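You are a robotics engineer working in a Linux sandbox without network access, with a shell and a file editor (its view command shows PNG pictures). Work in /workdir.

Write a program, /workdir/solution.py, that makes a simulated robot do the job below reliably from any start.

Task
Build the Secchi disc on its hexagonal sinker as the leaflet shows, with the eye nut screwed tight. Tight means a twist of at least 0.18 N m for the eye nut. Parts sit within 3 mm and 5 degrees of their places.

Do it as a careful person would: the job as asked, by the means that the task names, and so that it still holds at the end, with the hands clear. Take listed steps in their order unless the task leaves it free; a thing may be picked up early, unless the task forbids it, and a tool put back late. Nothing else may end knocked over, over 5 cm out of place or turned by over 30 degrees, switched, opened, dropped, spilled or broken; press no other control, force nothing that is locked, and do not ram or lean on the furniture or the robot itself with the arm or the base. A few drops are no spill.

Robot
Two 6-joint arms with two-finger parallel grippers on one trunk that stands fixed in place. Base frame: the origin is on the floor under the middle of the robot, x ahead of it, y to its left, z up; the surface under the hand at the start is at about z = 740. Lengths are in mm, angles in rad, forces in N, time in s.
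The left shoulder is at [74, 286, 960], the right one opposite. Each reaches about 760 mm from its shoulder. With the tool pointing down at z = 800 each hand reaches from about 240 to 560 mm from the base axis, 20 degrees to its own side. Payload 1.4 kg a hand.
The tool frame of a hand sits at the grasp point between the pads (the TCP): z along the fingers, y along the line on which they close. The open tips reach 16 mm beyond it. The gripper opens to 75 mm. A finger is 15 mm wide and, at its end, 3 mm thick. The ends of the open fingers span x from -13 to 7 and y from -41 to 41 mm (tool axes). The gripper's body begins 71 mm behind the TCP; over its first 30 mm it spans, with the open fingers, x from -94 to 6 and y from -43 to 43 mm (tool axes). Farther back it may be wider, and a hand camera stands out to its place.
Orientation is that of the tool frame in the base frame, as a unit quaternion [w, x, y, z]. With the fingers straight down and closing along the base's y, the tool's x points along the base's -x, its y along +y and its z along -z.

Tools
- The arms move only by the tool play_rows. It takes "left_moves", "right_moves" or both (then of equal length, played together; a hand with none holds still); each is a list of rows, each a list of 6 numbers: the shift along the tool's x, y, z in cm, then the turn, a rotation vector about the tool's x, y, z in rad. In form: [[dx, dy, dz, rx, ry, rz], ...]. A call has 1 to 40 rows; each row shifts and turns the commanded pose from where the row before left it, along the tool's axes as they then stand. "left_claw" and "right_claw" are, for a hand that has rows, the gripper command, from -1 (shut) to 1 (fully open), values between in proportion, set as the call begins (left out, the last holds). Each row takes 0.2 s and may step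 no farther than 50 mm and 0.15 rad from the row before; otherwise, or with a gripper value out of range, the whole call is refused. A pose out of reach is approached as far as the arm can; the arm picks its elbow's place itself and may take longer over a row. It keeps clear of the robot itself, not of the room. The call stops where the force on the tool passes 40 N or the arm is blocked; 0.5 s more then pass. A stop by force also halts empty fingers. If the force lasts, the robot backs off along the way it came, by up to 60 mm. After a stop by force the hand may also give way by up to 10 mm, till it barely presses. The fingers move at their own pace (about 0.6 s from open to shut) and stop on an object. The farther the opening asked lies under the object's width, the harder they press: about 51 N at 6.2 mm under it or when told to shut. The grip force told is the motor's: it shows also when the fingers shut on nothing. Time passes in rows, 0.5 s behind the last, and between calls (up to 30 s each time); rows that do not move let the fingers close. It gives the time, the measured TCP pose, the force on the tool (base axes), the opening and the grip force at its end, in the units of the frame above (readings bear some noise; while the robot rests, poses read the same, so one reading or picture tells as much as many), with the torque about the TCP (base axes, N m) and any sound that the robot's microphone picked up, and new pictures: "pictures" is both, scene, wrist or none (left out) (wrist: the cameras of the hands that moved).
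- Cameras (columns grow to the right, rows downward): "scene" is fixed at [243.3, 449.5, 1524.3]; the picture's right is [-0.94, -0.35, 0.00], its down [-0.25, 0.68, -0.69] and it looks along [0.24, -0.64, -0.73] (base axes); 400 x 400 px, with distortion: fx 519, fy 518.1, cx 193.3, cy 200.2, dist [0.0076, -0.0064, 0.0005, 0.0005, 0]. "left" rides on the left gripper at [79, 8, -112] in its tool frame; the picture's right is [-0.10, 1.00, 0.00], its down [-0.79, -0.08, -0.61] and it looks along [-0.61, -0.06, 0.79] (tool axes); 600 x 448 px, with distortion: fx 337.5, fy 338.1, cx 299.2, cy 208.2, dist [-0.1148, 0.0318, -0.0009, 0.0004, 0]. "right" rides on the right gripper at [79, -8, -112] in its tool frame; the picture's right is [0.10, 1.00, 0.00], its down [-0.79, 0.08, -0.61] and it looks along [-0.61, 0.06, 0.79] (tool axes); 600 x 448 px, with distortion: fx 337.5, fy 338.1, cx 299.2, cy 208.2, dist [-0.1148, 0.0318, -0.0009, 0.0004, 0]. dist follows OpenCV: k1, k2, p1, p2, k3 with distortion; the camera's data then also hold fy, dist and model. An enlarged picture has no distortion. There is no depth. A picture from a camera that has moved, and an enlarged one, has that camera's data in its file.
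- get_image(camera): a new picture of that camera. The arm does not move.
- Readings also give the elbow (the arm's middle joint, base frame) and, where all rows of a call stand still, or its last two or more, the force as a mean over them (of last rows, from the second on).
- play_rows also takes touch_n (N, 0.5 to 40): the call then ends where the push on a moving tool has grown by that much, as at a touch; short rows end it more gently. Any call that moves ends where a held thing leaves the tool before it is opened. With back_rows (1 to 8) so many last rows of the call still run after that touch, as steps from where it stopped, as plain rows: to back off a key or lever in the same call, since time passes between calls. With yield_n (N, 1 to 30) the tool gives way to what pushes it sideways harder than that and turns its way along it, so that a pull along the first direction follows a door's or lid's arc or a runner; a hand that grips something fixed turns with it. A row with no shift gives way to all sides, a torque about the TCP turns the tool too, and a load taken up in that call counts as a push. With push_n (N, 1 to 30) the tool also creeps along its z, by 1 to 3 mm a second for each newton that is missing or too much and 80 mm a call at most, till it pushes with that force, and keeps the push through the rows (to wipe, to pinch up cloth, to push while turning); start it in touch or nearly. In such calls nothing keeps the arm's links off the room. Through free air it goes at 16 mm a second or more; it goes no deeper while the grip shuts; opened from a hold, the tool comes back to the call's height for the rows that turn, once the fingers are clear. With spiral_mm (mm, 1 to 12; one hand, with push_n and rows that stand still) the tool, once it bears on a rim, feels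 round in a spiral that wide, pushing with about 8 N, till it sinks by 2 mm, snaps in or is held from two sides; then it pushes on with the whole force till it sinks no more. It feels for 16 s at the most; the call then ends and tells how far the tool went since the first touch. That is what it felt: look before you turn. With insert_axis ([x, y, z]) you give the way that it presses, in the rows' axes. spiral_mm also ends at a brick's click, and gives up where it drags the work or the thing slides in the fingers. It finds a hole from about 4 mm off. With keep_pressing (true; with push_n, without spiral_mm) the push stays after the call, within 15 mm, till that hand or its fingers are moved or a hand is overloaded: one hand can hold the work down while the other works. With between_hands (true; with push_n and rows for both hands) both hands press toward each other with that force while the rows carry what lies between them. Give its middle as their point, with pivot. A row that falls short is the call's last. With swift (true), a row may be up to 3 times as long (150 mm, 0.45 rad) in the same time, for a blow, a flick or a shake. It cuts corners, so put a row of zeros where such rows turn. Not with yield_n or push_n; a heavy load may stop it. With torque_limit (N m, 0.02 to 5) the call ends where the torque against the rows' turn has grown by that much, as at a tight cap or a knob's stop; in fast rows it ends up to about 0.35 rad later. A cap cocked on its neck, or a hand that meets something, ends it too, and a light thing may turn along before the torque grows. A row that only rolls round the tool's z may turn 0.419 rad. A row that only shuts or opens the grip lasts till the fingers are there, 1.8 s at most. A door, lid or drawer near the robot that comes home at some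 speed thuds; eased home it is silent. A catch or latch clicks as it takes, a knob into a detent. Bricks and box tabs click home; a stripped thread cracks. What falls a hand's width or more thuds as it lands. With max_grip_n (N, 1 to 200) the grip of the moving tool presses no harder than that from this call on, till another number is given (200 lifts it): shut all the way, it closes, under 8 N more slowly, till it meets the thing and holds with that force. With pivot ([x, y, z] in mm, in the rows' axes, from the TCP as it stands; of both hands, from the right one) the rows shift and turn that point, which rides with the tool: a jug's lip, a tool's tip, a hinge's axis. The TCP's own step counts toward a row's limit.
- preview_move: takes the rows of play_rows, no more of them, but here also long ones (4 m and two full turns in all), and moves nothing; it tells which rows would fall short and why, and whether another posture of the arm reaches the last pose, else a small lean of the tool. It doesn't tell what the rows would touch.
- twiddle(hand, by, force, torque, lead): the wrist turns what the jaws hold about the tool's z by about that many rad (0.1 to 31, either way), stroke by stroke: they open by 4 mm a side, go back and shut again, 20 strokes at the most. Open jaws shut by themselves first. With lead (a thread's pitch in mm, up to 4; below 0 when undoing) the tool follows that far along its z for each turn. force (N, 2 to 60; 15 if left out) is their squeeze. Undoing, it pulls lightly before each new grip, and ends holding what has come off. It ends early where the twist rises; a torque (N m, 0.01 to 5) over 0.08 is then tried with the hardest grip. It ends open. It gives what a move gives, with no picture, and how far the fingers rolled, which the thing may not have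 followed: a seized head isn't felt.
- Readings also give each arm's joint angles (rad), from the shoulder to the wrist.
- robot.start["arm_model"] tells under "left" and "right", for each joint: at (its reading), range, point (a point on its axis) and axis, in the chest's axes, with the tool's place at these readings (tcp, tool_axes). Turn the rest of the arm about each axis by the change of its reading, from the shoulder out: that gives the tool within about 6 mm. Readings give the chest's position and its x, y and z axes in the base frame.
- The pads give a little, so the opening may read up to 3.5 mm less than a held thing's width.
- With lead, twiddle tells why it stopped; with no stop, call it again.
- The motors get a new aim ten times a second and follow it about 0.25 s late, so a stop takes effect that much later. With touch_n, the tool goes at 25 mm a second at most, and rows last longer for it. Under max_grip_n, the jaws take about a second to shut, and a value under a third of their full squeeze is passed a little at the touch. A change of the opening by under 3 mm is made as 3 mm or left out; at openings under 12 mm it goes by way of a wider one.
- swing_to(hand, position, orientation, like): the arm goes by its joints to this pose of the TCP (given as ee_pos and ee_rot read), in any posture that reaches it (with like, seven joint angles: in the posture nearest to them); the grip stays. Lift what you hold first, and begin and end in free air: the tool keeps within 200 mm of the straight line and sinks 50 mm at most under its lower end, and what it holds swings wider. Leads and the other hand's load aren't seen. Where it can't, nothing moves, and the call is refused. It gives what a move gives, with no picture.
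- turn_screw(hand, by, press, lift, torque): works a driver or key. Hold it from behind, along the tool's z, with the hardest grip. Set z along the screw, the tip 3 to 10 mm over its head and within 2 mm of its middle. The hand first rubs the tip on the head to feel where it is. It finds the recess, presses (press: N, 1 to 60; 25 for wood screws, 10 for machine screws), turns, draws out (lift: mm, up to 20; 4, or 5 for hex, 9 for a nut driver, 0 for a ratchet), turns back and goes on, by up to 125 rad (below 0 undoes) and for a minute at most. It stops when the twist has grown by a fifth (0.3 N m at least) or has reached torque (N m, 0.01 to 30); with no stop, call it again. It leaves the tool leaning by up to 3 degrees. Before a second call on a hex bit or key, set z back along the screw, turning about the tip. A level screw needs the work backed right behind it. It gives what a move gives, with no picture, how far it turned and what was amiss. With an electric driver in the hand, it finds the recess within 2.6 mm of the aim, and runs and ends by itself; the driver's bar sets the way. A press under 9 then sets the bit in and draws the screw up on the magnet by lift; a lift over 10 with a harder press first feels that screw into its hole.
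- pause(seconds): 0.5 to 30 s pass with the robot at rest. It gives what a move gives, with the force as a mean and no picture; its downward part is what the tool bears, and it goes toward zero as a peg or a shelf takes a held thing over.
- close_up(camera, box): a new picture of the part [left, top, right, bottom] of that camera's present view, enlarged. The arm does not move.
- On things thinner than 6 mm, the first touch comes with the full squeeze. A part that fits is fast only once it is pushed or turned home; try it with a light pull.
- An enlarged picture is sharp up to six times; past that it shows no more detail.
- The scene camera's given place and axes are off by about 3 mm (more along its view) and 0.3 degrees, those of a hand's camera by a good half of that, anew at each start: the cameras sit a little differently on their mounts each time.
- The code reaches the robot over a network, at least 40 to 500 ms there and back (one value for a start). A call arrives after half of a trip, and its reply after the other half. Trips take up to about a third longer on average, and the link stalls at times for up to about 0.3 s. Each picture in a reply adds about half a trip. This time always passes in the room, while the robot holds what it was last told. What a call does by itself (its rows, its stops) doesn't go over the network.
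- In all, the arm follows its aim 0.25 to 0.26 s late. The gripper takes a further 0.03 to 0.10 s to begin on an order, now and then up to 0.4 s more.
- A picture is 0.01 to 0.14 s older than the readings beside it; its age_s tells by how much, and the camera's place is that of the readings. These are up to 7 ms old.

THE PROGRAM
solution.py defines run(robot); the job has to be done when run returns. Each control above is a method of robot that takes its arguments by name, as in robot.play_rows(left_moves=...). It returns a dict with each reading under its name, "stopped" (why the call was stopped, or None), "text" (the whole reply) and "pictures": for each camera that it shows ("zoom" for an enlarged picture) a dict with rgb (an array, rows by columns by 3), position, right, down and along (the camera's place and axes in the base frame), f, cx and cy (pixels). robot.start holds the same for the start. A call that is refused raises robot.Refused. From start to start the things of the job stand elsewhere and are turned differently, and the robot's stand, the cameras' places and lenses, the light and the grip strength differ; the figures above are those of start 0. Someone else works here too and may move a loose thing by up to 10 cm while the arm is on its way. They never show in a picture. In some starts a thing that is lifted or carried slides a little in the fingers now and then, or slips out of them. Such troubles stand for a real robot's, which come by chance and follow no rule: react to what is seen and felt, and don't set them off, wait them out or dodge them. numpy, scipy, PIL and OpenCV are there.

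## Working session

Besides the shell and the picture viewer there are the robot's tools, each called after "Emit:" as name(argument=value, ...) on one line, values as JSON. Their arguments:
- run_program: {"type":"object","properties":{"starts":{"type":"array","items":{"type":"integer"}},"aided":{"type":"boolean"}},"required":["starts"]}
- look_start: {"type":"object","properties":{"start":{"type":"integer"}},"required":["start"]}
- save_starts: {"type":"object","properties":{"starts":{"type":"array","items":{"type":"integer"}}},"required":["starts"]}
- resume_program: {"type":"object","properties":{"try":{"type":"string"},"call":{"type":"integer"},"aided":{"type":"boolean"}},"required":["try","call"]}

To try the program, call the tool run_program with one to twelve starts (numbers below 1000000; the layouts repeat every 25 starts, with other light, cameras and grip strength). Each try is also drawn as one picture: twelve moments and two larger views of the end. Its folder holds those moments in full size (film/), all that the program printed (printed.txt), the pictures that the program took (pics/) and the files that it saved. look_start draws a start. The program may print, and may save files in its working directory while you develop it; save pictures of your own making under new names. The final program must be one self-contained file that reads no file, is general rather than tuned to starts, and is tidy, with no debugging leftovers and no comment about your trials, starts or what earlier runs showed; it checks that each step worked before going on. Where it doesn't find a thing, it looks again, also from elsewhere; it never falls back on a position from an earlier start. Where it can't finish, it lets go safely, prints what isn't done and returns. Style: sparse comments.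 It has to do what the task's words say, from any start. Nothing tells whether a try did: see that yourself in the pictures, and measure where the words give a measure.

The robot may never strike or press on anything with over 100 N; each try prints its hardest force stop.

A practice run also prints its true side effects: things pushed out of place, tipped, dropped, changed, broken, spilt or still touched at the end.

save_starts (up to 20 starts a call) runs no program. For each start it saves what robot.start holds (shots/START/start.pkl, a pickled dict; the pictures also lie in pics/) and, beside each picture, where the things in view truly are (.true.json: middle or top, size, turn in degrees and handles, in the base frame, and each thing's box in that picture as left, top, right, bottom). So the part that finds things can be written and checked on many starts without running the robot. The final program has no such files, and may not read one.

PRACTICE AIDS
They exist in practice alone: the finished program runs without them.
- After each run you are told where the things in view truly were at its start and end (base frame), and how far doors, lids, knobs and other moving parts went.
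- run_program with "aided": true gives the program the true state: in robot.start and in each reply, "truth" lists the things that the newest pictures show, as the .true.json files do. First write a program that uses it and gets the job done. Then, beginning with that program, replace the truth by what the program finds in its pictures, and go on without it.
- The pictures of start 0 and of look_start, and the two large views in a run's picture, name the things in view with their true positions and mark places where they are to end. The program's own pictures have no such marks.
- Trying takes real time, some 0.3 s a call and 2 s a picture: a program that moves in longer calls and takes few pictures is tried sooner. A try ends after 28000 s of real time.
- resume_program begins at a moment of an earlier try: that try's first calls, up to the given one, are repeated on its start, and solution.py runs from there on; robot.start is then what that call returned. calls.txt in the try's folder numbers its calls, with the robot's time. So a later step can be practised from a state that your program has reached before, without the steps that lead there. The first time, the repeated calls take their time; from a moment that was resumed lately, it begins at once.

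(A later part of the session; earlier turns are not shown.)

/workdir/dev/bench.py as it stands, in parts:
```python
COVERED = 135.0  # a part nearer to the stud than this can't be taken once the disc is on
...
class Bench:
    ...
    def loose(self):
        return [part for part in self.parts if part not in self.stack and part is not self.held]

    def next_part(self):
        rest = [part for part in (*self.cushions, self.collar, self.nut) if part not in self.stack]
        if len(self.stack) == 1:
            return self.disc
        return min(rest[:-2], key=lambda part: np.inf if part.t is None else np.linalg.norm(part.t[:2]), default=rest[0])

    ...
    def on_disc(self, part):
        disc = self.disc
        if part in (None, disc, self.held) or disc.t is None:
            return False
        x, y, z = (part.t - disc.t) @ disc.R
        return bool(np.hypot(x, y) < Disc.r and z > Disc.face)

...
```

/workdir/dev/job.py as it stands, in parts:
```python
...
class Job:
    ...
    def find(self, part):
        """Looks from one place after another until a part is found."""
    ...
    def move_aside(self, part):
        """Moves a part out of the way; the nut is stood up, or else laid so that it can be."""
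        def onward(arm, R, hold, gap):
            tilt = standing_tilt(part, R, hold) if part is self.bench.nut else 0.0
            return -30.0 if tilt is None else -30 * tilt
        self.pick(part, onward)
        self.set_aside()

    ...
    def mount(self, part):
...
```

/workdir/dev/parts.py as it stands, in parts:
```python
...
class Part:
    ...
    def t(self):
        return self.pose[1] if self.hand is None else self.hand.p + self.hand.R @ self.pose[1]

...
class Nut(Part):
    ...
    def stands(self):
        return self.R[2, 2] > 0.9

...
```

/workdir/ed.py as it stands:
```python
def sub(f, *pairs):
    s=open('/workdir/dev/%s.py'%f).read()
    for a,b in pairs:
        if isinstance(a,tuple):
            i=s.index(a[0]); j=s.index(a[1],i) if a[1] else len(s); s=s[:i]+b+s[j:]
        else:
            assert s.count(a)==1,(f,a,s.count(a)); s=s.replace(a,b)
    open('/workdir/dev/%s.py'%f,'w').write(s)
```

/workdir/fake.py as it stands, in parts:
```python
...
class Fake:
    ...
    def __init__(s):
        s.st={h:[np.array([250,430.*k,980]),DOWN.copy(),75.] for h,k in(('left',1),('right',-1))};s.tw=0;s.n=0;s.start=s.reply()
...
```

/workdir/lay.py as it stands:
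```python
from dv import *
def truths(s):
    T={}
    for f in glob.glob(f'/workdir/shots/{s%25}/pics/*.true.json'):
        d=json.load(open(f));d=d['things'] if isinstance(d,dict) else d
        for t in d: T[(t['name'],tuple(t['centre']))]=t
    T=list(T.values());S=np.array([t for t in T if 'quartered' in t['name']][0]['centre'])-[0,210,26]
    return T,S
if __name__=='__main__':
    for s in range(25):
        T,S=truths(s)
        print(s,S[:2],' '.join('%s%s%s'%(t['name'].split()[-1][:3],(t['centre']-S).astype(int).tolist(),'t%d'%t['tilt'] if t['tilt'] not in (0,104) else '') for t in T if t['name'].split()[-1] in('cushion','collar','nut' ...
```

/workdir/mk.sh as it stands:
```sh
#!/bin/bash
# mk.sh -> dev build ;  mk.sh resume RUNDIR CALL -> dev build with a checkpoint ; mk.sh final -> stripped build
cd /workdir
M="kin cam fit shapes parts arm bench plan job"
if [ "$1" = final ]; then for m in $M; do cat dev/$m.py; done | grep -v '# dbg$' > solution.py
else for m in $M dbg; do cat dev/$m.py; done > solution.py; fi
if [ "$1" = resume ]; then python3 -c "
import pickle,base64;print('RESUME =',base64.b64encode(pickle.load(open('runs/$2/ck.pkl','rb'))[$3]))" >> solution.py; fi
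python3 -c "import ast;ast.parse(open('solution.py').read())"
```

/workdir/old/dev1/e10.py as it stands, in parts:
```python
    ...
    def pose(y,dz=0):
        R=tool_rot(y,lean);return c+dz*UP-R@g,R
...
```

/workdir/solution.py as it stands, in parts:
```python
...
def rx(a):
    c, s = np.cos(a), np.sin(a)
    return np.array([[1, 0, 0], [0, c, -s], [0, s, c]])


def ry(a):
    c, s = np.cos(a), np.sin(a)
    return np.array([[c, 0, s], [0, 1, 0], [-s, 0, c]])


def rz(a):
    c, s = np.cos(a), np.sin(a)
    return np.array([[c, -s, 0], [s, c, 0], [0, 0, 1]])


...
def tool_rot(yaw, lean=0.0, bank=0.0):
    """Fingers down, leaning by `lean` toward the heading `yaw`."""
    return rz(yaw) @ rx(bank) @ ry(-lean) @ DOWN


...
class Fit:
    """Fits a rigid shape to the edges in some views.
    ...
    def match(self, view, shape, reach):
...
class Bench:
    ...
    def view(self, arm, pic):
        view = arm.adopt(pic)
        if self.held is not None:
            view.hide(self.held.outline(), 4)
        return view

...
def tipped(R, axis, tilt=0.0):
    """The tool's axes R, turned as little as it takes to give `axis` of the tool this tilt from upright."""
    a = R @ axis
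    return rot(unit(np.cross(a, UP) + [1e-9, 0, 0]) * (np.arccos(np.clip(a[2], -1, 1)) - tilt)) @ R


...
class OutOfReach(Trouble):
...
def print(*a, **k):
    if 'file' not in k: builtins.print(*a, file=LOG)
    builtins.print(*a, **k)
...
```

```bash
cd /workdir && cat > /tmp/e.py <<'E'
from ed import sub
sub('job',(('''        part = bench.next_part()
        self.find(part)
''','''        self.mount(part)

    def back_off'''),'''        part = bench.next_part()
        if part is bench.disc:
            for other in bench.loose():
                self.find(other)
                if other is not part and (np.linalg.norm(other.t[:2]) < COVERED or bench.on_disc(other)):
                    return self.move_aside(other)
        self.find(part)
        if part is bench.nut and not part.stands():
            return self.move_aside(part)
'''))
E
PYTHONPATH=. python3 /tmp/e.py && sed -n 425,452p dev/job.py && export OMP_NUM_THREADS=1 && (time python3 fake.py 0 1 2 3 4 5 6 7 8 9 10 11 12 > f1.txt 2>&1 &  time python3 fake.py 13 14 15 16 17 18 19 20 21 22 23 24 > f2.txt 2>&1; wait); cat f1.txt f2.txt | cut -c1-200 | tail -60
```

```text
    # The whole job

    def step(self):
        bench = self.bench
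        if bench.held is not None:
            return self.set_aside()
        if bench.nut in bench.stack:
            return self.fasten()
        if self.undoing and bench.disc in bench.stack:
            return self.move_aside(bench.stack.pop())
        self.undoing = False
        for part in bench.loose() if bench.disc not in bench.stack else ():
            self.find(part)
        part = bench.next_part()
        if part is bench.disc:
            for other in bench.loose():
                self.find(other)
                if other is not part and (np.linalg.norm(other.t[:2]) < COVERED or bench.on_disc(other)):
                    return self.move_aside(other)
        self.find(part)
        if part is bench.nut and not part.stands():
            return self.move_aside(part)
        self.mount(part)

    def back_off(self):
        if self.arm is not None:
            if self.arm.p[2] < STUD_H + 70:
0 [ 492. -120.] True 9s cus:r m41 h-0.1 l0.50 g48 | cus:r m42 h-0.0 l0.50 g48 | >-165,-30 t0 | dis:r m40 h-0.0 l0.75 g42 | cus:r m40 h0.2 l0.50 g48 | col:r m40 h-0.0 l0.50 g44 | eye:r m29 h-0.8 l0.63 
1 [492. -20.] True 11s cus:r m42 h-0.1 l0.50 g48 | eye:r m10 h-0.6 l0.50 g22 | >-190,44 t104 | dis:l m41 h0.1 l0.63 g42 | cus:r m41 h-0.1 l0.50 g48 | col:r m40 h0.1 l0.50 g44 | eye:r m25 h-0.1 l0.63 g
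2 [492. -70.] True 9s cus:r m42 h-0.0 l0.50 g48 | cus:r m42 h-0.1 l0.50 g48 | >-40,-155 t0 | dis:l m40 h0.0 l0.75 g42 | cus:r m41 h-0.0 l0.50 g48 | col:r m40 h0.1 l0.50 g44 | eye:r m19 h-0.8 l0.75 g49
3 [492.  30.] True 11s cus:l m42 h0.0 l0.50 g48 | eye:r m12 h-0.0 l0.50 g22 | >-190,-130 t104 | dis:l m42 h-0.0 l0.50 g42 | cus:l m42 h-0.0 l0.50 g48 | col:r m39 h0.0 l0.63 g44 | eye:l m27 h0.2 l0.63 
4 [492. -20.] True 9s cus:r m41 h-0.1 l0.50 g48 | dis:l m41 h0.1 l0.63 g42 | cus:r m42 h-0.0 l0.50 g48 | col:r m37 h-1.7 l0.13 g44 | eye:r m6 h-1.1 l0.20 g22 | >-90,-304 t104 | eye:r m28 h-1.5 l0.75 g
5 [542.  30.] True 10s cus:l m27 h0.6 l0.63 g42 | cus:l m41 h0.2 l0.50 g48 | >-165,-79 t0 | dis:l m41 h-0.1 l0.63 g42 | cus:l m40 h-0.0 l0.63 g48 | col:r m33 h-1.6 l0.39 g44 | eye:r m11 h0.1 l0.63 g22
6 [ 542. -120.] True 9s cus:r m42 h-0.0 l0.50 g48 | col:r m39 h-0.3 l0.71 g44 | >-165,-55 t0 | eye:l m8 h0.1 l0.75 g22 | >-190,70 t104 | dis:r m36 h0.0 l0.75 g42 | cus:r m42 h-0.0 l0.50 g48 | col:r m4
7 [492. -20.] True 10s cus:r m42 h0.0 l0.50 g48 | col:r m38 h0.5 l0.63 g44 | >-165,94 t0 | dis:l m41 h0.1 l0.63 g42 | cus:r m34 h-0.4 l0.84 g48 | col:r m41 h0.0 l0.50 g44 | eye:r m26 h1.1 l0.75 g49 | 
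8 [ 492. -120.] True 8s cus:r m34 h0.7 l0.35 g48 | dis:r m40 h-0.0 l0.75 g42 | cus:r m37 h-0.9 l0.50 g48 | col:r m40 h0.1 l0.50 g44 | eye:r m29 h-0.6 l0.75 g49 | >-190,-205 t0 | eye:r m39 h1.0 l0.50 g
9 [542.  30.] True 9s cus:l m35 h-0.9 l0.63 g48 | col:l m28 h-0.8 l0.35 g44 | >-165,95 t0 | dis:l m41 h-0.1 l0.63 g42 | cus:r m30 h-1.1 l0.48 g48 | col:l m40 h-0.0 l0.63 g44 | eye:r m31 h1.1 l0.75 g49
10 [492. -70.] True 9s cus:r m42 h0.0 l0.50 g48 | col:r m40 h0.0 l0.50 g44 | >-165,69 t0 | dis:l m40 h0.0 l0.75 g42 | cus:r m42 h-0.1 l0.50 g48 | col:r m41 h0.0 l0.50 g44 | eye:r m33 h0.5 l0.75 g49 | 
11 [492.  30.] True 10s cus:l m41 h-0.1 l0.50 g48 | cus:r m41 h0.1 l0.50 g48 | >-40,-155 t0 | dis:l m42 h-0.0 l0.50 g42 | cus:r m40 h-0.0 l0.63 g48 | col:r m36 h1.4 l0.81 g44 | eye:r m12 h-0.1 l0.50 g
12 [492.  80.] True 9s cus:r m29 h-1.4 l0.44 g48 | eye:l m12 h-0.1 l0.50 g22 | >-190,-54 t104 | dis:l m42 h0.0 l0.50 g42 | cus:l m40 h0.0 l0.75 g48 | col:l m40 h-0.0 l0.50 g44 | eye:l m30 h-0.9 l0.75 
13 [ 492. -120.] True 9s cus:r m42 h0.1 l0.50 g48 | col:l m40 h-0.2 l0.50 g44 | >-165,70 t0 | dis:r m40 h-0.0 l0.75 g42 | cus:r m42 h-0.0 l0.50 g48 | col:r m40 h0.1 l0.50 g44 | eye:r m33 h-0.5 l0.75 g
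14 [492. -20.] True 8s cus:r m41 h0.1 l0.50 g48 | dis:l m41 h0.1 l0.63 g42 | cus:r m42 h0.0 l0.50 g48 | col:r m40 h-0.1 l0.50 g44 | eye:r m34 h0.0 l0.75 g49 | >9,-304 t11 | eye:r m38 h1.5 l0.50 g49 | 
15 [492. -70.] True 10s cus:r m42 h0.0 l0.50 g48 | cus:l m42 h0.0 l0.50 g48 | >-165,-54 t0 | dis:l m40 h0.0 l0.75 g42 | cus:r m41 h-0.0 l0.50 g48 | col:r m40 h0.1 l0.50 g44 | eye:r m11 h-0.5 l0.50 g22
16 [492. -20.] True 11s cus:r m42 h-0.0 l0.50 g48 | cus:r m41 h-0.1 l0.50 g48 | >-165,94 t0 | eye:r m29 h1.6 l0.75 g49 | >-190,-130 t11 | dis:l m41 h0.1 l0.63 g42 | cus:r m41 h0.0 l0.50 g48 | col:r m4
17 [492. -70.] True 10s cus:l m38 h-0.3 l0.63 g48 | dis:l m40 h0.0 l0.75 g42 | cus:r m38 h-0.8 l0.80 g48 | col:r m38 h-0.7 l0.50 g44 | eye:r m10 h0.6 l0.50 g49 | >-90,-304 t104 | eye:r m28 h-1.5 l0.75
18 [542. -70.] True 10s cus:r m41 h-0.1 l0.50 g48 | cus:r m40 h-0.4 l0.77 g48 | >-165,-55 t0 | col:r m40 h0.2 l0.50 g44 | >-40,-155 t0 | dis:l m36 h-0.2 l0.75 g42 | cus:r m41 h0.0 l0.50 g48 | col:r m4
19 [492.  30.] True 9s cus:r m41 h0.0 l0.63 g48 | dis:l m42 h-0.0 l0.50 g42 | cus:r m41 h0.0 l0.63 g48 | col:r m34 h-1.6 l0.29 g44 | eye:r m12 h0.1 l0.50 g22 | >-90,-305 t104 | eye:r m28 h1.5 l0.75 g4
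20 [542.  30.] True 9s cus:r m40 h-0.1 l0.75 g48 | dis:l m41 h-0.1 l0.63 g42 | cus:r m38 h0.5 l0.75 g48 | col:l m30 h0.4 l0.84 g44 | eye:r m12 h-0.0 l0.50 g22 | >-15,-305 t104 | eye:r m28 h1.5 l0.75 g
21 [492. -70.] True 10s cus:r m42 h-0.1 l0.50 g48 | col:l m40 h-0.0 l0.50 g44 | >-165,45 t0 | eye:l m34 h-0.2 l0.75 g49 | >-190,195 t11 | dis:l m40 h0.0 l0.75 g42 | cus:r m38 h-0.8 l0.79 g48 | col:r m
22 [492.  80.] True 10s cus:l m40 h-0.5 l0.50 g48 | cus:l m42 h-0.0 l0.50 g48 | >-165,-29 t0 | dis:l m42 h0.0 l0.50 g42 | cus:l m41 h-0.0 l0.50 g48 | col:r m38 h-0.0 l0.75 g44 | eye:r m21 h1.5 l0.75 g
23 [592. -20.] True 8s cus:r m39 h-0.0 l0.75 g48 | eye:r m12 h-0.1 l0.50 g22 | >-190,-55 t104 | dis:l m32 h-0.3 l0.75 g42 | cus:r m39 h-0.1 l0.75 g48 | col:r m38 h0.0 l0.75 g44 | eye:l m32 h-0.1 l0.75
24 [492. -20.] True 9s cus:r m42 h0.0 l0.50 g48 | eye:r m12 h-0.1 l0.50 g22 | >-190,-105 t104 | dis:l m41 h0.1 l0.63 g42 | cus:r m39 h1.0 l0.50 g48 | col:r m40 h-0.0 l0.50 g44 | eye:l m32 h0.1 l0.75 g
real	1m54.203s
user	1m53.233s
sys	0m0.060s

real	2m4.046s
user	2m3.281s
sys	0m0.068s
```

```bash
cd /workdir && cat dev/kin.py dev/cam.py dev/fit.py
```

```text
"""Builds the Secchi disc on its sinker: cushion, disc, cushion, collar, and the eye nut screwed tight.

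The hand cameras find the parts by fitting their edges, and correct the arms' poses by the edges of the work board.
"""
from collections import namedtuple
from functools import lru_cache

import numpy as np
import cv2
from scipy.optimize import minimize
from scipy.spatial.transform import Rotation as Rot

UP = np.array([0.0, 0.0, 1.0])
Q_LOW = np.array([-2.583, -1.535, 0.035, -1.535, 0.035, -2.059])
Q_HIGH = np.array([3.019, 2.059, 3.054, 1.535, 3.106, 2.059])
UPPER, FORE, FORE_BEND = 264.0, np.hypot(245.0, 60.0), np.arctan2(60.0, 245.0)


def rot(v):
    return cv2.Rodrigues(np.asarray(v, float).reshape(3))[0]


def rotvec(R):
    return Rot.from_matrix(R).as_rotvec()


def unit(v):
    v = np.asarray(v, float)
    return v / np.linalg.norm(v)


def wrap(a):
    return (a + np.pi) % (2 * np.pi) - np.pi


def yaw_of(R):
    return np.arctan2(R[1, 0], R[0, 0])


def rx(a):
    c, s = np.cos(a), np.sin(a)
    return np.array([[1, 0, 0], [0, c, -s], [0, s, c]])


def ry(a):
    c, s = np.cos(a), np.sin(a)
    return np.array([[c, 0, s], [0, 1, 0], [-s, 0, c]])


def rz(a):
    c, s = np.cos(a), np.sin(a)
    return np.array([[c, -s, 0], [s, c, 0], [0, 0, 1]])


DOWN = np.diag([-1.0, 1.0, -1.0])


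def tool_rot(yaw, lean=0.0, bank=0.0):
    """Fingers down, leaning by `lean` toward the heading `yaw`."""
    return rz(yaw) @ rx(bank) @ ry(-lean) @ DOWN


def forward(side, q):
    """TCP, tool axes, joint points and joint axes; side is +1 (left) or -1 (right)."""
    R = rz(-side * q[0])
    base = np.array([60.0, 300.0 * side, 960.0])
    shoulder = base + 20 * R[:, 0]
    pitch = R[:, 1]
    R = R @ ry(q[1])
    elbow = shoulder + R @ [0, 0, UPPER]
    R = R @ ry(q[2] - np.pi / 2)
    wrist = elbow + R @ [245.0, 0, 60.0]
    R = R @ ry(q[3] - np.pi / 2)
    knuckle = wrist + R @ [0, 0, -74.0]
    swivel = side * R[:, 0]
    R = R @ rx(side * (q[4] - np.pi / 2))
    roll = side * R[:, 2]
    R = R @ rz(side * q[5])
    tcp = knuckle + R @ [-44.0, 0, -166.3]
    points = np.array([base, shoulder, elbow, wrist, knuckle, knuckle])
    axes = np.array([-side * UP, pitch, pitch, pitch, swivel, roll])
    return tcp, R @ DOWN, points, axes


def inverse(side, p, R):
    """Elbow-up joint angles and the spare reach in mm (below 0: out of reach)."""
    knuckle = p - 44.0 * R[:, 0] - 166.3 * R[:, 2] - [60.0, 300.0 * side, 960.0]
    az = np.arctan2(knuckle[1], knuckle[0])
    A = rz(-az)
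    k, L = A @ knuckle, A @ R @ DOWN
    tilt = np.arctan2(L[0, 2], L[2, 2])
    swivel = -np.arcsin(np.clip(L[1, 2], -1, 1))
    M = rx(-swivel) @ ry(-tilt) @ L
    r, h = k[0] + 74 * np.sin(tilt) - 20, k[2] + 74 * np.cos(tilt)
    d = np.hypot(r, h)
    bend = np.arccos(np.clip((d * d - UPPER ** 2 - FORE ** 2) / (2 * UPPER * FORE), -1, 1))
    q1 = np.arctan2(r, h) - np.arctan2(FORE * np.sin(bend), UPPER + FORE * np.cos(bend))
    q2 = bend + FORE_BEND
    q = np.array([-side * az, q1, q2, wrap(tilt + np.pi - q1 - q2), np.pi / 2 + side * swivel,
                  side * np.arctan2(M[1, 0], M[0, 0])])
    return q, UPPER + FORE - d


def camera_axes(pic):
    u, _, vt = np.linalg.svd(np.array([pic['right'], pic['down'], pic['along']], float).T)
    return u @ vt


class View:
    """A picture with its camera; the columns of R are the camera's right, down and along."""

    def __init__(self, pic):
        self.rgb = np.ascontiguousarray(pic['rgb'])
        self.h, self.w = self.rgb.shape[:2]
        self.R, self.t = camera_axes(pic), np.array(pic['position'], float)
        self.f = np.array([pic['f'], pic.get('fy', pic['f'])], float)
        self.c = np.array([pic['cx'], pic['cy']], float)
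        self.dist = np.array(pic.get('dist', np.zeros(5)), float)
        self.smooth = cv2.GaussianBlur(self.rgb.astype(np.float32), (0, 0), 0.8)
        self.hidden = np.zeros((self.h, self.w), np.uint8)

    def pixels(self, C):
        """Pixels of points given in the camera's axes."""
        z = np.maximum(C[..., 2], 1.0)
        x, y = C[..., 0] / z, C[..., 1] / z
        k1, k2, p1, p2, _ = self.dist
        r2 = np.minimum(x * x + y * y, 2.0)
        g = 1 + k1 * r2 + k2 * r2 * r2
        xd = x * g + 2 * p1 * x * y + p2 * (r2 + 2 * x * x)
        yd = y * g + p1 * (r2 + 2 * y * y) + 2 * p2 * x * y
        return np.stack([xd, yd], -1) * self.f + self.c

    def project(self, X):
        return self.pixels((np.asarray(X, float) - self.t) @ self.R)

    def rays(self, uv):
        uv = np.asarray(uv, float)
        ones = np.ones_like(uv[..., :1])
        xy = (uv - self.c) / self.f
        for _ in range(8 if self.dist.any() else 0):
            xy = xy + (uv - self.pixels(np.concatenate([xy, ones], -1))) / self.f
        return np.concatenate([xy, ones], -1) @ self.R.T

    def on_level(self, uv, z):
        d = self.rays(uv)
        return self.t + d * ((z - self.t[2]) / np.minimum(d[..., 2:], -1e-6))

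    def sees(self, X, margin=3):
        """Which points lie in the picture, clear of what is marked as hidden."""
        C = (np.asarray(X, float) - self.t) @ self.R
        u, v = np.moveaxis(np.rint(np.clip(self.pixels(C), -1e4, 1e4)).astype(int), -1, 0)
        ok = (C[..., 2] > 20) & (u >= margin) & (u < self.w - margin) & (v >= margin) & (v < self.h - margin)
        return ok & (self.hidden[np.clip(v, 0, self.h - 1), np.clip(u, 0, self.w - 1)] == 0)

    def hide(self, X, grow=0, mask=None, value=1):
        """Marks the convex hull of these points as hidden, or paints it into another mask."""
        X, mask = np.asarray(X, float), self.hidden if mask is None else mask
        X = X[(X - self.t) @ self.R[:, 2] > 10]
        if len(X) > 2:
            hull = cv2.convexHull(np.rint(np.clip(self.project(X), -2e4, 2e4)).astype(np.int32))
            cv2.fillConvexPoly(mask, hull, value)
            if grow:
                cv2.polylines(mask, [hull], True, value, 2 * grow)

    def scale(self, X):
        """Pixels to a millimetre at this point."""
        return self.f[0] / max((X - self.t) @ self.R[:, 2], 20.0)


def sample(image, uv):
    """Bilinear values of an image at an (n, m, 2) array of pixels."""
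    uv = uv.astype(np.float32)
    return cv2.remap(image, uv[..., 0], uv[..., 1], cv2.INTER_LINEAR, borderMode=cv2.BORDER_REPLICATE)


# An edge model is an array of rows: point, tangent, inward direction, colour that grows inward.
PLAIN = np.zeros(3)
GREEN = np.array([-0.9, 0.8, 0.1])
RED = np.array([0.8, -0.6, -0.2])
YELLOW = np.array([0.55, 0.25, -0.8])
DARK = np.array([-0.33, -0.33, -0.33])


def edge_rows(P, T, inward=PLAIN, cue=PLAIN):
    return np.concatenate([np.broadcast_to(a, P.shape) for a in (P, T, inward, cue)], 1)


def line(a, b, n, inward=PLAIN, cue=PLAIN):
    a, b = np.asarray(a, float), np.asarray(b, float)
    return edge_rows(a + np.linspace(0.08, 0.92, n)[:, None] * (b - a), unit(b - a), inward, cue)


def compass(n):
    a = (np.arange(n) + 0.5) * 2 * np.pi / n
    return np.stack([np.cos(a), np.sin(a), 0 * a], 1)


def cylinder(eye, r, z0, z1, n, cue=PLAIN, creases=True):
    """The outline of an upright cylinder, and the near half of the rim that faces the eye."""
    e = compass(n)
    near = e @ eye > r
    out = []
    for z, facing, inward in ((z1, eye[2] > z1, -UP), (z0, eye[2] < z0, UP)):
        P, T = r * e + z * UP, np.cross(UP, e)
        out.append(edge_rows(P, T, -e if facing else inward, cue)[near != facing])
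        if facing and creases:
            out.append(edge_rows(P, T)[near])
    d = np.hypot(eye[0], eye[1])
    for s in (-1, 1) if d > r else ():
        side = rz(s * np.arccos(r / d)) @ [eye[0] / d, eye[1] / d, 0]
        out.append(line(r * side + z0 * UP, r * side + z1 * UP, max(2, min(n, int(n * (z1 - z0) / r / 6))), -side, cue))
    return np.concatenate(out)


def prism(eye, r, z0, z1, foot):
    """The edges of a hexagonal prism with two corners on the x axis."""
    V = [rz(i * np.pi / 3) @ [r, 0, 0] for i in range(7)]
    facing = [(V[i] + V[i + 1]) @ (eye - V[i]) > 0 for i in range(6)]
    out = []
    for i in range(6):
        if facing[i] or not foot:
            out.append(line(V[i] + z1 * UP, V[i + 1] + z1 * UP, 10))
        if facing[i] or facing[i - 1]:
            out.append(line(V[i] + z0 * UP, V[i] + z1 * UP, 5))
        if facing[i] and foot:
            out.append(line(V[i] + z0 * UP, V[i + 1] + z0 * UP, 10, UP, -GREEN))
    return np.concatenate(out)


def moved(E, R, t):
    return np.concatenate([E[:, :3] @ R.T + t, E[:, 3:6] @ R.T, E[:, 6:9] @ R.T, E[:, 9:]], 1)


def lengths(view, E):
    """How much of each edge's length is left when the camera sees it aslant."""
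    sight = E[:, :3] - view.t
    return np.linalg.norm(np.cross(E[:, 3:6], sight), axis=1) / np.linalg.norm(sight, axis=1)


def edge_profiles(view, E, steps):
    """Pixels, normals and edge strengths along the normals, for edges given in the base frame."""
    uv = view.project(E[:, :3])
    along = view.project(E[:, :3] + 0.1 * E[:, 3:6]) - uv
    along /= np.maximum(np.linalg.norm(along, axis=1), 1e-9)[:, None]
    normal = along[:, ::-1] * [1, -1]
    inward = view.project(E[:, :3] + 0.1 * E[:, 6:9]) - uv
    normal[(normal * inward).sum(1) < 0] *= -1
    at = uv[:, None] + np.r_[steps[0] - 1, steps[0] - 0.5, steps, steps[-1] + 0.5, steps[-1] + 1][:, None] * normal[:, None]
    colour = sum(sample(view.smooth, at + k * along[:, None]) for k in (-1.5, 0, 1.5)) / 3
    change, mean = (colour[:, 4:] - colour[:, :-4]) / 2, (colour[:, 4:] + colour[:, :-4]) / 2
    plain = np.linalg.norm(change, axis=2) / 1.7
    growth = change / (mean + 20)
    tint = 1.9 * np.einsum('nkc,nc->nk', growth, E[:, 9:]) / (np.linalg.norm(growth, axis=2) + 1e-6)
    return uv, normal, plain * np.where(E[:, 9:].any(1)[:, None], np.clip(tint, 0, 1.5), 1)


def find_edges(view, E, reach):
    """The best edge pixel within reach of each model point, its normal and a weight."""
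    steps = np.arange(-reach - 1, reach + 1.1, 0.5)
    uv, normal, s = edge_profiles(view, E, steps)
    peak = np.zeros(s.shape, bool)
    peak[:, 1:-1] = (s[:, 1:-1] >= s[:, :-2]) & (s[:, 1:-1] > s[:, 2:])
    merit = peak * s / (s + 8) * np.exp(-0.5 * (steps / (0.8 * reach)) ** 2)
    n, k = np.arange(len(s)), np.clip(merit.argmax(1), 1, len(steps) - 2)
    a, b, c = s[n, k - 1], s[n, k], s[n, k + 1]
    offset = steps[k] + np.clip(0.25 * (a - c) / np.minimum(a - 2 * b + c, -1e-6), -0.5, 0.5)
    return uv + offset[:, None] * normal, normal, np.clip((b * peak[n, k] - 1.5) / 4, 0, 1)


class Fit:
    """Fits a rigid shape to the edges in some views.

    x is the turn about the origin and the shift from the first guess (R, t), with prior covariance `cov`;
    `reaches` are the search distances in mm. `support` is the share of the model that lies on edges, and `evidence`
    the length that does, less the length that doesn't.
    """

    def __init__(self, views, shape, R, t, cov, reaches, start=None):
        cov = np.diag(np.square(cov)) if np.ndim(cov) == 1 else cov
        prior = np.linalg.inv(cov)
        self.x = np.zeros(6) if start is None else np.array(start, float)
        self.cov, self.support, self.count = cov, 0.0, 0
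        for reach in reaches:
            self.R, self.t = rot(self.x[:3]) @ R, t + self.x[3:]
            found = [self.match(v, shape, reach) for v in views]
            found = [f for f in found if f is not None]
            if not found:
                self.support, self.count = 0.0, 0
                break
            r, J, weight, spread, fine, length = (np.concatenate(k) for k in zip(*found))
            dx = np.zeros(6)
            for c in (2.5, 1.8, 1.3, 1, 1):
                w = weight / (1 + ((r + J @ dx) / (c * spread)) ** 2) ** 2 / (1.5 * spread) ** 2
                H = J.T @ (J * w[:, None]) + prior
                dx = -np.linalg.solve(H, J.T @ (w * r) + prior @ self.x)
            self.x = self.x + dx
            self.cov, self.count = np.linalg.inv(H), length.sum()
            self.support = float(length @ (weight * (np.abs(r + J @ dx) < fine)) / self.count)
        self.R, self.t, self.evidence = rot(self.x[:3]) @ R, t + self.x[3:], (2 * self.support - 1) * self.count

    def meets(self, support, count):
        return self.support >= support and self.count >= count

    def match(self, view, shape, reach):
        E = moved(shape((view.t - self.t) @ self.R), self.R, self.t)
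        E = E[view.sees(E[:, :3])]
        if len(E) < 4:
            return None
        P = E[:, :3]
        scale = view.f[0] / np.median((P - view.t) @ view.R[:, 2])
        pixels = float(np.clip(np.rint(reach * scale), 2, 45))
        seen, normal, weight = find_edges(view, E, pixels)
        uv = view.project(P)
        grad = np.stack([((view.project(P + 0.01 * e) - uv) * normal).sum(1) / 0.01 for e in np.eye(3)], 1)
        J = np.concatenate([np.cross(P - self.t, grad), grad], 1)
        spread, fine = np.full(len(P), max(0.6, pixels / 4)), np.full(len(P), max(0.9, 0.35 * scale))
        return ((uv - seen) * normal).sum(1), J, weight, spread, fine, lengths(view, E)


def search(view, shape, poses, span):
    """Slides the shape over the picture by up to `span` mm in each pose; gives (merit, R, t, new pixel of t), best first."""
    k = min(1.0, min(1.3, 27 / span) / view.scale(poses[0][1]))
    small = cv2.resize(view.smooth, None, fx=k, fy=k, interpolation=cv2.INTER_AREA)
    gx, gy = (cv2.Sobel(small, cv2.CV_32F, *d) / 8 for d in ((1, 0), (0, 1)))
    field = (np.square(gx + 1j * gy).sum(2) / ((gx * gx + gy * gy).sum(2) + 40))
    field = cv2.GaussianBlur(np.dstack([field.real, field.imag]).astype(np.float32), (0, 0), 1.0)
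    n = int(np.ceil(span * k * view.scale(poses[0][1]) / 1.5))
    shifts = 1.5 * np.mgrid[-n:n + 1, -n:n + 1].reshape(2, -1).T
    out = []
    for R, t in poses:
        E = moved(shape((view.t - t) @ R), R, t)
        E = E[view.sees(E[:, :3])]
        if len(E) > 12:
            uv = view.project(E[:, :3])
            along = (view.project(E[:, :3] + 0.1 * E[:, 3:6]) - uv) @ [1, 1j]
            across = -np.square(along / np.maximum(np.abs(along), 1e-9))
            seen, length = sample(field, (uv + 0.5) * k - 0.5 + shifts[:, None]), lengths(view, E)
            merit = (seen[..., 0] * across.real + seen[..., 1] * across.imag) @ length
            out.append((merit.max(), R, t, view.project(t) + shifts[merit.argmax()] / k))
    return sorted(out, key=lambda item: -item[0])


def hunt(view, shape, poses, span, cov, place=None, best=None):
    """Fits the shape from the likeliest poses, then from turns of the best fit for as long as that helps.

    `place` gives the point on a pixel's ray at which a pose starts; without it, the pose keeps its distance.
    """
    for again in range(4):
        known = best
        for _, R, t, uv in search(view, shape, poses, span)[:6]:
            t = place(R, t, uv) if place else view.t + view.rays(uv) * ((t - view.t) @ view.R[:, 2])
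            fit = Fit([view], shape, R, t, cov, np.geomspace(max(3, span / 6), 0.5, 7))
            if best is None or fit.evidence > best.evidence + 3:
                best = fit
        if best is None or not 0.3 < best.support < 0.85 or (again and best is known):
            break
        poses, span = [(rot(v) @ best.R, best.t) for v in 0.2 * np.mgrid[-1:2, -1:2, -2:3].reshape(3, -1).T], 7
    return best
```

```bash
cd /workdir && rm -rf old/dev9 && cp -r dev old/dev9 && ./mk.sh final && cp solution.py old/final9.py && wc solution.py && awk 'length>128' solution.py | wc -l && grep -n -i -E "dbg|log\(|keep\(|truly|truth|pickle|open\(|checkpoint|resume" solution.py | cut -c1-140; grep -n "#" solution.py | cut -c1-170; python3 - <<'E'
import ast,re,collections
src=open('/workdir/solution.py').read();T=ast.parse(src)
names=collections.Counter(re.findall(r'[A-Za-z_][A-Za-z_0-9]*',src))
defs=set()
for n in ast.walk(T):
    if isinstance(n,(ast.FunctionDef,ast.ClassDef)): defs.add(n.name)
    if isinstance(n,ast.Name) and isinstance(n.ctx,ast.Store): defs.add(n.id)
    if isinstance(n,ast.Attribute) and isinstance(n.ctx,ast.Store): defs.add(n.attr)
    if isinstance(n,ast.alias): defs.add(n.asname or n.name)
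print('once:',[d for d in defs if names[d]<2])
# locals stored but never loaded
for f in ast.walk(T):
    if isinstance(f,ast.FunctionDef):
        st={n.id for n in ast.walk(f) if isinstance(n,ast.Name) and isinstance(n.ctx,ast.Store)}|{a.arg for a in f.args.args}
        ld={n.id for n in ast.walk(f) if isinstance(n,ast.Name) and isinstance(n.ctx,ast.Load)}
        u=st-ld-{'_','self'}
        if u: print(f.name,u)
# attributes stored but never loaded
st={n.attr for n in ast.walk(T) if isinstance(n,ast.Attribute) and isinstance(n.ctx,ast.Store)}
ld={n.attr for n in ast.walk(T) if isinstance(n,ast.Attribute) and isinstance(n.ctx,ast.Load)}
print('attrs',st-ld)
import builtins
ldn={n.id for n in ast.walk(T) if isinstance(n,ast.Name) and isinstance(n.ctx,ast.Load)}
args={a.arg for n in ast.walk(T) if isinstance(n,ast.arguments) for a in n.args+n.kwonlyargs+[x for x in (n.vararg,n.kwarg) if x]}
exc={n.name for n in ast.walk(T) if isinstance(n,ast.ExceptHandler)}
print('undefined',ldn-defs-args-exc-set(dir(builtins)))
E
```

```text
 1821 11679 85142 solution.py
2
603:        grey = np.log(view.smooth.mean(2) + 25)
693:        """The pose that the motors read when the hand truly stands at (p, R)."""
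176:# An edge model is an array of rows: point, tangent, inward direction, colour that grows inward.
361:# Places count from the foot of the sinker's socket, in the board's axes: x toward the leaflet, y toward the stand.
467:SQUASH = 0.032  # a cushion in the grip is this much narrower and taller
473:    sure = 0.6  # the least share of its shape that a fit lays on edges
626:# What the motors don't tell: joint offsets, tilt and height of the arm's foot, give under weight, play in the first joint,
627:# link lengths, the hand's seat on the wrist, four errors that pass as the arm moves, and the board's place and turn.
634:EMPTY = 4.5  # fingers that shut further than this hold nothing
859:COVERED = 135.0  # a part nearer to the stud than this can't be taken once the disc is on
860:SURE, GOOD = 0.6, 0.75  # shares of a shape that lie on edges
861:DISC_LEAD = 0.052  # screwing the nut on drags the disc round by about this much
862:TIGHT = 0.5  # N m as read, which takes in the joints' friction
1114:BODY_EDGES = ((GRIPPER_AT, 172, 857, 72), (CAMERA_AT, 150, 840, 50), (CAMERA_AT, 110, 970, 70))  # tool point, x, z, berth
1340:SURVEY = ((340, 190, 0.2, 0.78), (300, 60, 0, 0.75), (340, 330, -0.1, 0.7), (260, 200, 0.4, 0.6))  # x, y, yaw, least support
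1361:    # Moving
1399:    # Looking
1499:    # Handling
1687:    # Screwing
1748:    # The whole job
once: ['run']
pose_for {'th'}
onward {'gap', 'arm'}
attrs set()
undefined set()
```

```bash
cd /workdir && awk 'length>128 {print NR": "length": "$0}' solution.py; grep -n "Rh, th = part.pose" -A2 dev/job.py; grep -n "bank" dev/*.py | cut -c1-150
```

```text
828: 129:             fit = Fit([view], lambda eye: finger_edges(self.gap), np.eye(3), np.zeros(3), cov, (6, 4, 3, 2, 1, 1), depth * along)
1511: 129:                 raise OutOfReach('there is no way to take the %s' % part.name, np.linalg.norm(part.last_seen[:2]) < COVERED + 60)
271:        Rh, th = part.pose
272-        R = tipped(R, Rh[:, 2])
273-        if part is self.bench.disc:
dev/kin.py:58:def tool_rot(yaw, lean=0.0, bank=0.0):
dev/kin.py:60:    return rz(yaw) @ rx(bank) @ ry(-lean) @ DOWN
```

```bash
cd /workdir && cat > /tmp/e.py <<'E'
from ed import sub
import re
sub('kin',('def tool_rot(yaw, lean=0.0, bank=0.0):','def tool_rot(yaw, lean=0.0):'),('rz(yaw) @ rx(bank) @ ry(-lean)','rz(yaw) @ ry(-lean)'))
sub('job',('''        Rh, th = part.pose
        R = tipped(R, Rh[:, 2])
''','''        Rh = part.pose[0]
        R = tipped(R, Rh[:, 2])
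'''),('''                raise OutOfReach('there is no way to take the %s' % part.name, np.linalg.norm(part.last_seen[:2]) < COVERED + 60)
''','''                near_disc = np.linalg.norm(part.last_seen[:2]) < COVERED + 60
                raise OutOfReach('there is no way to take the %s' % part.name, near_disc)
'''))
sub('fit',('the edges in some views.','the edges in a view.'),('def __init__(self, views, shape,','def __init__(self, view, shape,'),
('''            found = [self.match(v, shape, reach) for v in views]
            found = [f for f in found if f is not None]
            if not found:
''','''            found = self.match(view, shape, reach)
            if found is None:
'''),('(np.concatenate(k) for k in zip(*found))','found'))
for m in ('fit','arm','bench','job','plan','dbg'):
    s=open('dev/%s.py'%m).read(); s2=re.sub(r'Fit\(\[(view|w)\],',r'Fit(\1,',s); open('dev/%s.py'%m,'w').write(s2)
E
PYTHONPATH=. python3 /tmp/e.py && grep -n "Fit(" dev/*.py | cut -c1-120 && ./mk.sh final && awk 'length>128' solution.py | wc -l && OMP_NUM_THREADS=1 python3 fake.py 3 | cut -c1-100 && OMP_NUM_THREADS=1 python3 - <<'E'
# compare old and new builds on a saved start picture
import pickle,numpy as np
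out=[]
for f in ('old/final9.py','solution.py'):
    g={};exec(open(f).read(),g)
    class R: start=pickle.load(open('shots/7/start.pkl','rb'));Refused=Exception
    j=g['Job'](R);out.append([(a.mount.round(4),round(a.mount_support,4)) for a in j.arms])
print(out[0]);print(out[1])
E
rm -rf old/dev9 && cp -r dev old/dev9 && cp solution.py old/final9.py
```

```text
dev/arm.py:208:            fit = Fit(view, lambda eye: finger_edges(self.gap), np.eye(3), np.zeros(3), cov, (6, 4, 3, 2,
dev/bench.py:132:                fit = Fit(view, self.landmarks, np.eye(3), np.zeros(3), S, reaches + (4, 3, 2, 1.5, 1),
dev/bench.py:233:        fit = Fit(view, part.edges, part.R, part.t, [0.06, 0.06, 0.1, 2.5, 2.5, 1.2], (4, 3, 2, 1.2, 0.
dev/bench.py:245:        fit = Fit(view, part.edges, part.R, part.t, cov, (3, 2, 1.2, 0.7, 0.5))
dev/dbg.py:57:        fits = [Fit(w, D.edges, rz(a), X + d, [.03, .03, .1, 10, 10, 10], (14, 9, 6, 4, 3, 2, 1)) for a in
dev/dbg.py:60:    f = Fit(w, D.edges, f0.R, f0.t, [.03, .03, .15, 3, 3, .5], (9, 6, 4, 3, 2, 1))
dev/fit.py:178:            fit = Fit(view, shape, R, t, cov, np.geomspace(max(3, span / 6), 0.5, 7))
0
3 [492.  30.] True 10s cus:l m42 h0.0 l0.50 g48 | eye:r m12 h-0.0 l0.50 g22 | >-190,-130 t104 | dis:
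[(array([ 1.23, -1.63,  0.38]), 0.8959), (array([ 0.47,  0.95, -1.17]), 0.8857)]
[(array([ 1.23, -1.63,  0.38]), 0.8959), (array([ 0.47,  0.95, -1.17]), 0.8857)]
```

Emit:
run_program(starts=[236,237,238,239,240,241,242,243,244,245,246,247])

```text
start 236: the program ran to its end; ended at 935 s after 677 calls; force stops 0; side effects: none; picture: runs/036_start236/film.png
truly, at the start (base frame, mm): rubber cushion middle [487.0, -92.0, 752.0], turned -90.0 degrees; rubber cushion middle [421.0, -64.0, 752.0], turned -56.0 degrees; quartered disc middle [492.0, 240.0, 774.0], turned -90.0 degrees; brass collar middle [497.0, -198.0, 749.0], turned 28.0 degrees; eye nut middle [581.0, -206.0, 749.0], turned 107.0 degrees; hexagonal sinker middle [492.0, 30.0, 791.0], turned -90.0 degrees; green work board middle [492.0, 80.0, 757.0], turned -90.0 degrees; secchi disc leaflet middle [693.0, -55.0, 883.0], turned -88.0 degrees
truly, at the end (base frame, mm): rubber cushion middle [491.0, 30.0, 810.0], turned -82.0 degrees; quartered disc middle [491.0, 30.0, 796.0], turned -90.0 degrees; brass collar middle [492.0, 30.0, 818.0], turned -26.0 degrees; eye nut middle [491.0, 30.0, 848.0], turned 97.0 degrees
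Trying again: the disc is not in the fingers as it should be
The Secchi disc is built and its eye nut is tight.

start 237: the program ran to its end; ended at 944 s after 598 calls; force stops 0; side effects: none; picture: runs/036_start237/film.png
truly, at the start (base frame, mm): rubber cushion middle [563.0, -143.0, 749.0], turned -68.0 degrees; rubber cushion middle [445.0, -169.0, 744.0], turned -43.0 degrees; quartered disc middle [492.0, 290.0, 774.0], turned -90.0 degrees; brass collar middle [397.0, -77.0, 752.0], turned 81.0 degrees; eye nut middle [437.0, 16.0, 757.0], turned 78.0 degrees; hexagonal sinker middle [492.0, 80.0, 791.0], turned -90.0 degrees; green work board middle [492.0, 130.0, 757.0], turned -90.0 degrees
truly, at the end (base frame, mm): rubber cushion middle [492.0, 80.0, 810.0], turned -25.0 degrees; quartered disc middle [492.0, 79.0, 796.0], turned -90.0 degrees; brass collar middle [492.0, 79.0, 818.0], turned 102.0 degrees; eye nut middle [492.0, 80.0, 848.0], turned 23.0 degrees; green work board middle [492.0, 130.0, 757.0], turned -90.0 degrees
Trying again: the right hand was stopped on its way
The Secchi disc is built and its eye nut is tight.

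start 238: the program ran to its end; ended at 794 s after 537 calls; force stops 0; side effects: none; picture: runs/036_start238/film.png
truly, at the start (base frame, mm): rubber cushion middle [530.0, -370.0, 744.0], turned -18.0 degrees; rubber cushion middle [396.0, -316.0, 752.0], turned -164.0 degrees; quartered disc middle [492.0, 90.0, 774.0], turned -90.0 degrees; brass collar middle [483.0, -48.0, 752.0], turned -71.0 degrees; eye nut middle [489.0, -310.0, 757.0], turned -121.0 degrees; hexagonal sinker middle [492.0, -120.0, 791.0], turned -90.0 degrees; green work board middle [492.0, -70.0, 757.0], turned -90.0 degrees; clipboard middle [550.0, 700.0, 859.0], turned -90.0 degrees; secchi disc leaflet middle [694.0, -153.0, 883.0], turned -88.0 degrees
truly, at the end (base frame, mm): rubber cushion middle [492.0, -120.0, 810.0], turned 14.0 degrees; quartered disc middle [492.0, -121.0, 796.0], turned -89.0 degrees; brass collar middle [492.0, -121.0, 818.0], turned -89.0 degrees; eye nut middle [492.0, -120.0, 848.0], turned 79.0 degrees; clipboard middle [550.0, 700.0, 859.0], turned -90.0 degrees; hexagonal sinker middle [492.0, -120.0, 791.0], turned -92.0 degrees
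The Secchi disc is built and its eye nut is tight.

start 239: the program ran to its end; ended at 817 s after 497 calls; force stops 0; side effects: none; picture: runs/036_start239/film.png
truly, at the start (base frame, mm): rubber cushion middle [480.0, -96.0, 752.0], turned -133.0 degrees; rubber cushion middle [411.0, -189.0, 752.0], turned -151.0 degrees; quartered disc middle [492.0, 190.0, 774.0], turned -90.0 degrees; brass collar middle [450.0, -270.0, 744.0], turned -115.0 degrees; eye nut middle [520.0, -273.0, 749.0], turned -85.0 degrees; hexagonal sinker middle [492.0, -20.0, 791.0], turned -90.0 degrees; green work board middle [492.0, 30.0, 757.0], turned -90.0 degrees; secchi disc leaflet middle [701.0, 12.0, 883.0], turned -91.0 degrees
truly, at the end (base frame, mm): rubber cushion middle [491.0, -20.0, 810.0], turned -143.0 degrees; quartered disc middle [491.0, -20.0, 796.0], turned -90.0 degrees; brass collar middle [491.0, -20.0, 818.0], turned -78.0 degrees; eye nut middle [491.0, -20.0, 848.0], turned -97.0 degrees
The Secchi disc is built and its eye nut is tight.

start 240: the program ran to its end; ended at 910 s after 558 calls; force stops 0; side effects: none; picture: runs/036_start240/film.png
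truly, at the start (base frame, mm): rubber cushion middle [464.0, -161.0, 752.0], turned 64.0 degrees; rubber cushion middle [407.0, -124.0, 752.0], turned 111.0 degrees; quartered disc middle [492.0, 140.0, 774.0], turned -90.0 degrees; brass collar middle [487.0, -258.0, 752.0], turned -90.0 degrees; eye nut middle [414.0, -306.0, 749.0], turned 73.0 degrees; green work board middle [492.0, -20.0, 757.0], turned -90.0 degrees; hexagonal sinker middle [492.0, -70.0, 791.0], turned -90.0 degrees
truly, at the end (base frame, mm): rubber cushion middle [492.0, -70.0, 810.0], turned 96.0 degrees; quartered disc middle [491.0, -70.0, 796.0], turned -90.0 degrees; brass collar middle [492.0, -70.0, 818.0], turned -65.0 degrees; eye nut middle [492.0, -70.0, 848.0], turned -99.0 degrees
The Secchi disc is built and its eye nut is tight.

start 241: the program ran to its end; ended at 851 s after 499 calls; force stops 0; side effects: none; picture: runs/036_start241/film.png
truly, at the start (base frame, mm): rubber cushion middle [440.0, 72.0, 752.0], turned 43.0 degrees; rubber cushion middle [427.0, -80.0, 752.0], turned -84.0 degrees; quartered disc middle [492.0, 190.0, 774.0], turned -90.0 degrees; brass collar middle [390.0, -219.0, 752.0], turned 63.0 degrees; eye nut middle [489.0, -147.0, 757.0], turned 17.0 degrees; hexagonal sinker middle [492.0, -20.0, 791.0], turned -90.0 degrees; green work board middle [492.0, 30.0, 757.0], turned -90.0 degrees; secchi disc leaflet middle [701.0, -44.0, 883.0], turned -90.0 degrees
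truly, at the end (base frame, mm): rubber cushion middle [492.0, -20.0, 810.0], turned 29.0 degrees; quartered disc middle [491.0, -20.0, 796.0], turned -90.0 degrees; brass collar middle [492.0, -20.0, 818.0], turned 83.0 degrees; eye nut middle [492.0, -20.0, 848.0], turned 2.0 degrees
The Secchi disc is built and its eye nut is tight.

start 242: the program ran to its end; ended at 822 s after 593 calls; force stops 0; side effects: none; picture: runs/036_start242/film.png
truly, at the start (base frame, mm): rubber cushion middle [482.0, -1.0, 752.0], turned 74.0 degrees; rubber cushion middle [384.0, 56.0, 751.0], turned 55.0 degrees; quartered disc middle [492.0, 140.0, 774.0], turned -90.0 degrees; brass collar middle [544.0, -310.0, 744.0], turned 96.0 degrees; eye nut middle [388.0, -290.0, 752.0], turned 124.0 degrees; hexagonal sinker middle [492.0, -70.0, 791.0], turned -90.0 degrees; green work board middle [492.0, -20.0, 757.0], turned -90.0 degrees; clipboard middle [550.0, 750.0, 859.0], turned -90.0 degrees
truly, at the end (base frame, mm): rubber cushion middle [492.0, -70.0, 810.0], turned 67.0 degrees; quartered disc middle [492.0, -70.0, 796.0], turned -89.0 degrees; brass collar middle [492.0, -70.0, 818.0], turned 71.0 degrees; eye nut middle [492.0, -70.0, 848.0], turned -127.0 degrees
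The Secchi disc is built and its eye nut is tight.

start 243: the program ran to its end; ended at 926 s after 509 calls; force stops 0; side effects: none; picture: runs/036_start243/film.png
truly, at the start (base frame, mm): rubber cushion middle [433.0, -129.0, 750.0], turned 112.0 degrees; rubber cushion middle [484.0, -7.0, 752.0], turned -173.0 degrees; quartered disc middle [542.0, 140.0, 774.0], turned -90.0 degrees; brass collar middle [495.0, -133.0, 752.0], turned -174.0 degrees; eye nut middle [421.0, -270.0, 749.0], turned -6.0 degrees; green work board middle [542.0, -20.0, 757.0], turned -90.0 degrees; hexagonal sinker middle [542.0, -70.0, 791.0], turned -90.0 degrees
truly, at the end (base frame, mm): rubber cushion middle [542.0, -70.0, 810.0], turned 135.0 degrees; quartered disc middle [542.0, -70.0, 796.0], turned -90.0 degrees; brass collar middle [541.0, -70.0, 818.0], turned -171.0 degrees; eye nut middle [542.0, -70.0, 848.0], turned -101.0 degrees
The Secchi disc is built and its eye nut is tight.

start 244: the program ran to its end; ended at 951 s after 589 calls; force stops 0; side effects: none; picture: runs/036_start244/film.png
truly, at the start (base frame, mm): rubber cushion middle [568.0, -216.0, 744.0], turned -77.0 degrees; rubber cushion middle [481.0, -61.0, 752.0], turned 31.0 degrees; quartered disc middle [492.0, 240.0, 774.0], turned -90.0 degrees; brass collar middle [487.0, -194.0, 749.0], turned 117.0 degrees; eye nut middle [396.0, -198.0, 750.0], turned 91.0 degrees; hexagonal sinker middle [492.0, 30.0, 791.0], turned -90.0 degrees; green work board middle [492.0, 80.0, 757.0], turned -90.0 degrees; secchi disc leaflet middle [695.0, 42.0, 883.0], turned -89.0 degrees
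truly, at the end (base frame, mm): rubber cushion middle [492.0, 30.0, 810.0], turned -53.0 degrees; quartered disc middle [492.0, 29.0, 796.0], turned -90.0 degrees; brass collar middle [492.0, 29.0, 818.0], turned -120.0 degrees; eye nut middle [492.0, 30.0, 848.0], turned -92.0 degrees
The Secchi disc is built and its eye nut is tight.

start 245: the program ran to its end; ended at 805 s after 557 calls; force stops 0; side effects: none; picture: runs/036_start245/film.png
truly, at the start (base frame, mm): rubber cushion middle [521.0, -212.0, 744.0], turned 89.0 degrees; rubber cushion middle [499.0, 118.0, 752.0], turned -40.0 degrees; quartered disc middle [542.0, 240.0, 774.0], turned -90.0 degrees; brass collar middle [429.0, -165.0, 750.0], turned -92.0 degrees; eye nut middle [519.0, -132.0, 757.0], turned 93.0 degrees
truly, at the end (base frame, mm): rubber cushion middle [548.0, 35.0, 810.0], turned 80.0 degrees; quartered disc middle [548.0, 35.0, 796.0], turned -90.0 degrees; brass collar middle [548.0, 35.0, 818.0], turned -97.0 degrees; eye nut middle [548.0, 35.0, 848.0], turned -129.0 degrees
The Secchi disc is built and its eye nut is tight.

start 246: the program ran to its end; ended at 760 s after 564 calls; force stops 0; side effects: none; picture: runs/036_start246/film.png
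truly, at the start (base frame, mm): rubber cushion middle [516.0, -188.0, 752.0], turned -141.0 degrees; rubber cushion middle [384.0, 47.0, 751.0], turned -108.0 degrees; quartered disc middle [492.0, 140.0, 774.0], turned -90.0 degrees; brass collar middle [449.0, -14.0, 752.0], turned 18.0 degrees; eye nut middle [417.0, -127.0, 757.0], turned -153.0 degrees; green work board middle [492.0, -20.0, 757.0], turned -90.0 degrees; hexagonal sinker middle [492.0, -70.0, 791.0], turned -90.0 degrees; secchi disc leaflet middle [697.0, -80.0, 883.0], turned -88.0 degrees
truly, at the end (base frame, mm): rubber cushion middle [492.0, -70.0, 810.0], turned -84.0 degrees; quartered disc middle [492.0, -70.0, 796.0], turned -89.0 degrees; brass collar middle [492.0, -70.0, 818.0], turned -14.0 degrees; eye nut middle [492.0, -70.0, 848.0], turned 76.0 degrees
The Secchi disc is built and its eye nut is tight.

start 247: the program ran to its end; ended at 963 s after 705 calls; force stops 0; side effects: none; picture: runs/036_start247/film.png
truly, at the start (base frame, mm): rubber cushion middle [452.0, -28.0, 752.0], turned -115.0 degrees; rubber cushion middle [491.0, 146.0, 752.0], turned -139.0 degrees; quartered disc middle [492.0, 290.0, 774.0], turned -90.0 degrees; brass collar middle [509.0, -133.0, 752.0], turned -166.0 degrees; eye nut middle [390.0, -42.0, 752.0], turned 67.0 degrees; green work board middle [492.0, 130.0, 757.0], turned -90.0 degrees; hexagonal sinker middle [492.0, 80.0, 791.0], turned -90.0 degrees; secchi disc leaflet middle [691.0, 47.0, 883.0], turned -90.0 degrees
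truly, at the end (base frame, mm): rubber cushion middle [492.0, 80.0, 810.0], turned -102.0 degrees; quartered disc middle [492.0, 80.0, 796.0], turned -88.0 degrees; brass collar middle [492.0, 81.0, 818.0], turned -142.0 degrees; eye nut middle [492.0, 80.0, 848.0], turned 25.0 degrees; green work board middle [492.0, 130.0, 757.0], turned -90.0 degrees
The Secchi disc is built and its eye nut is tight.
```

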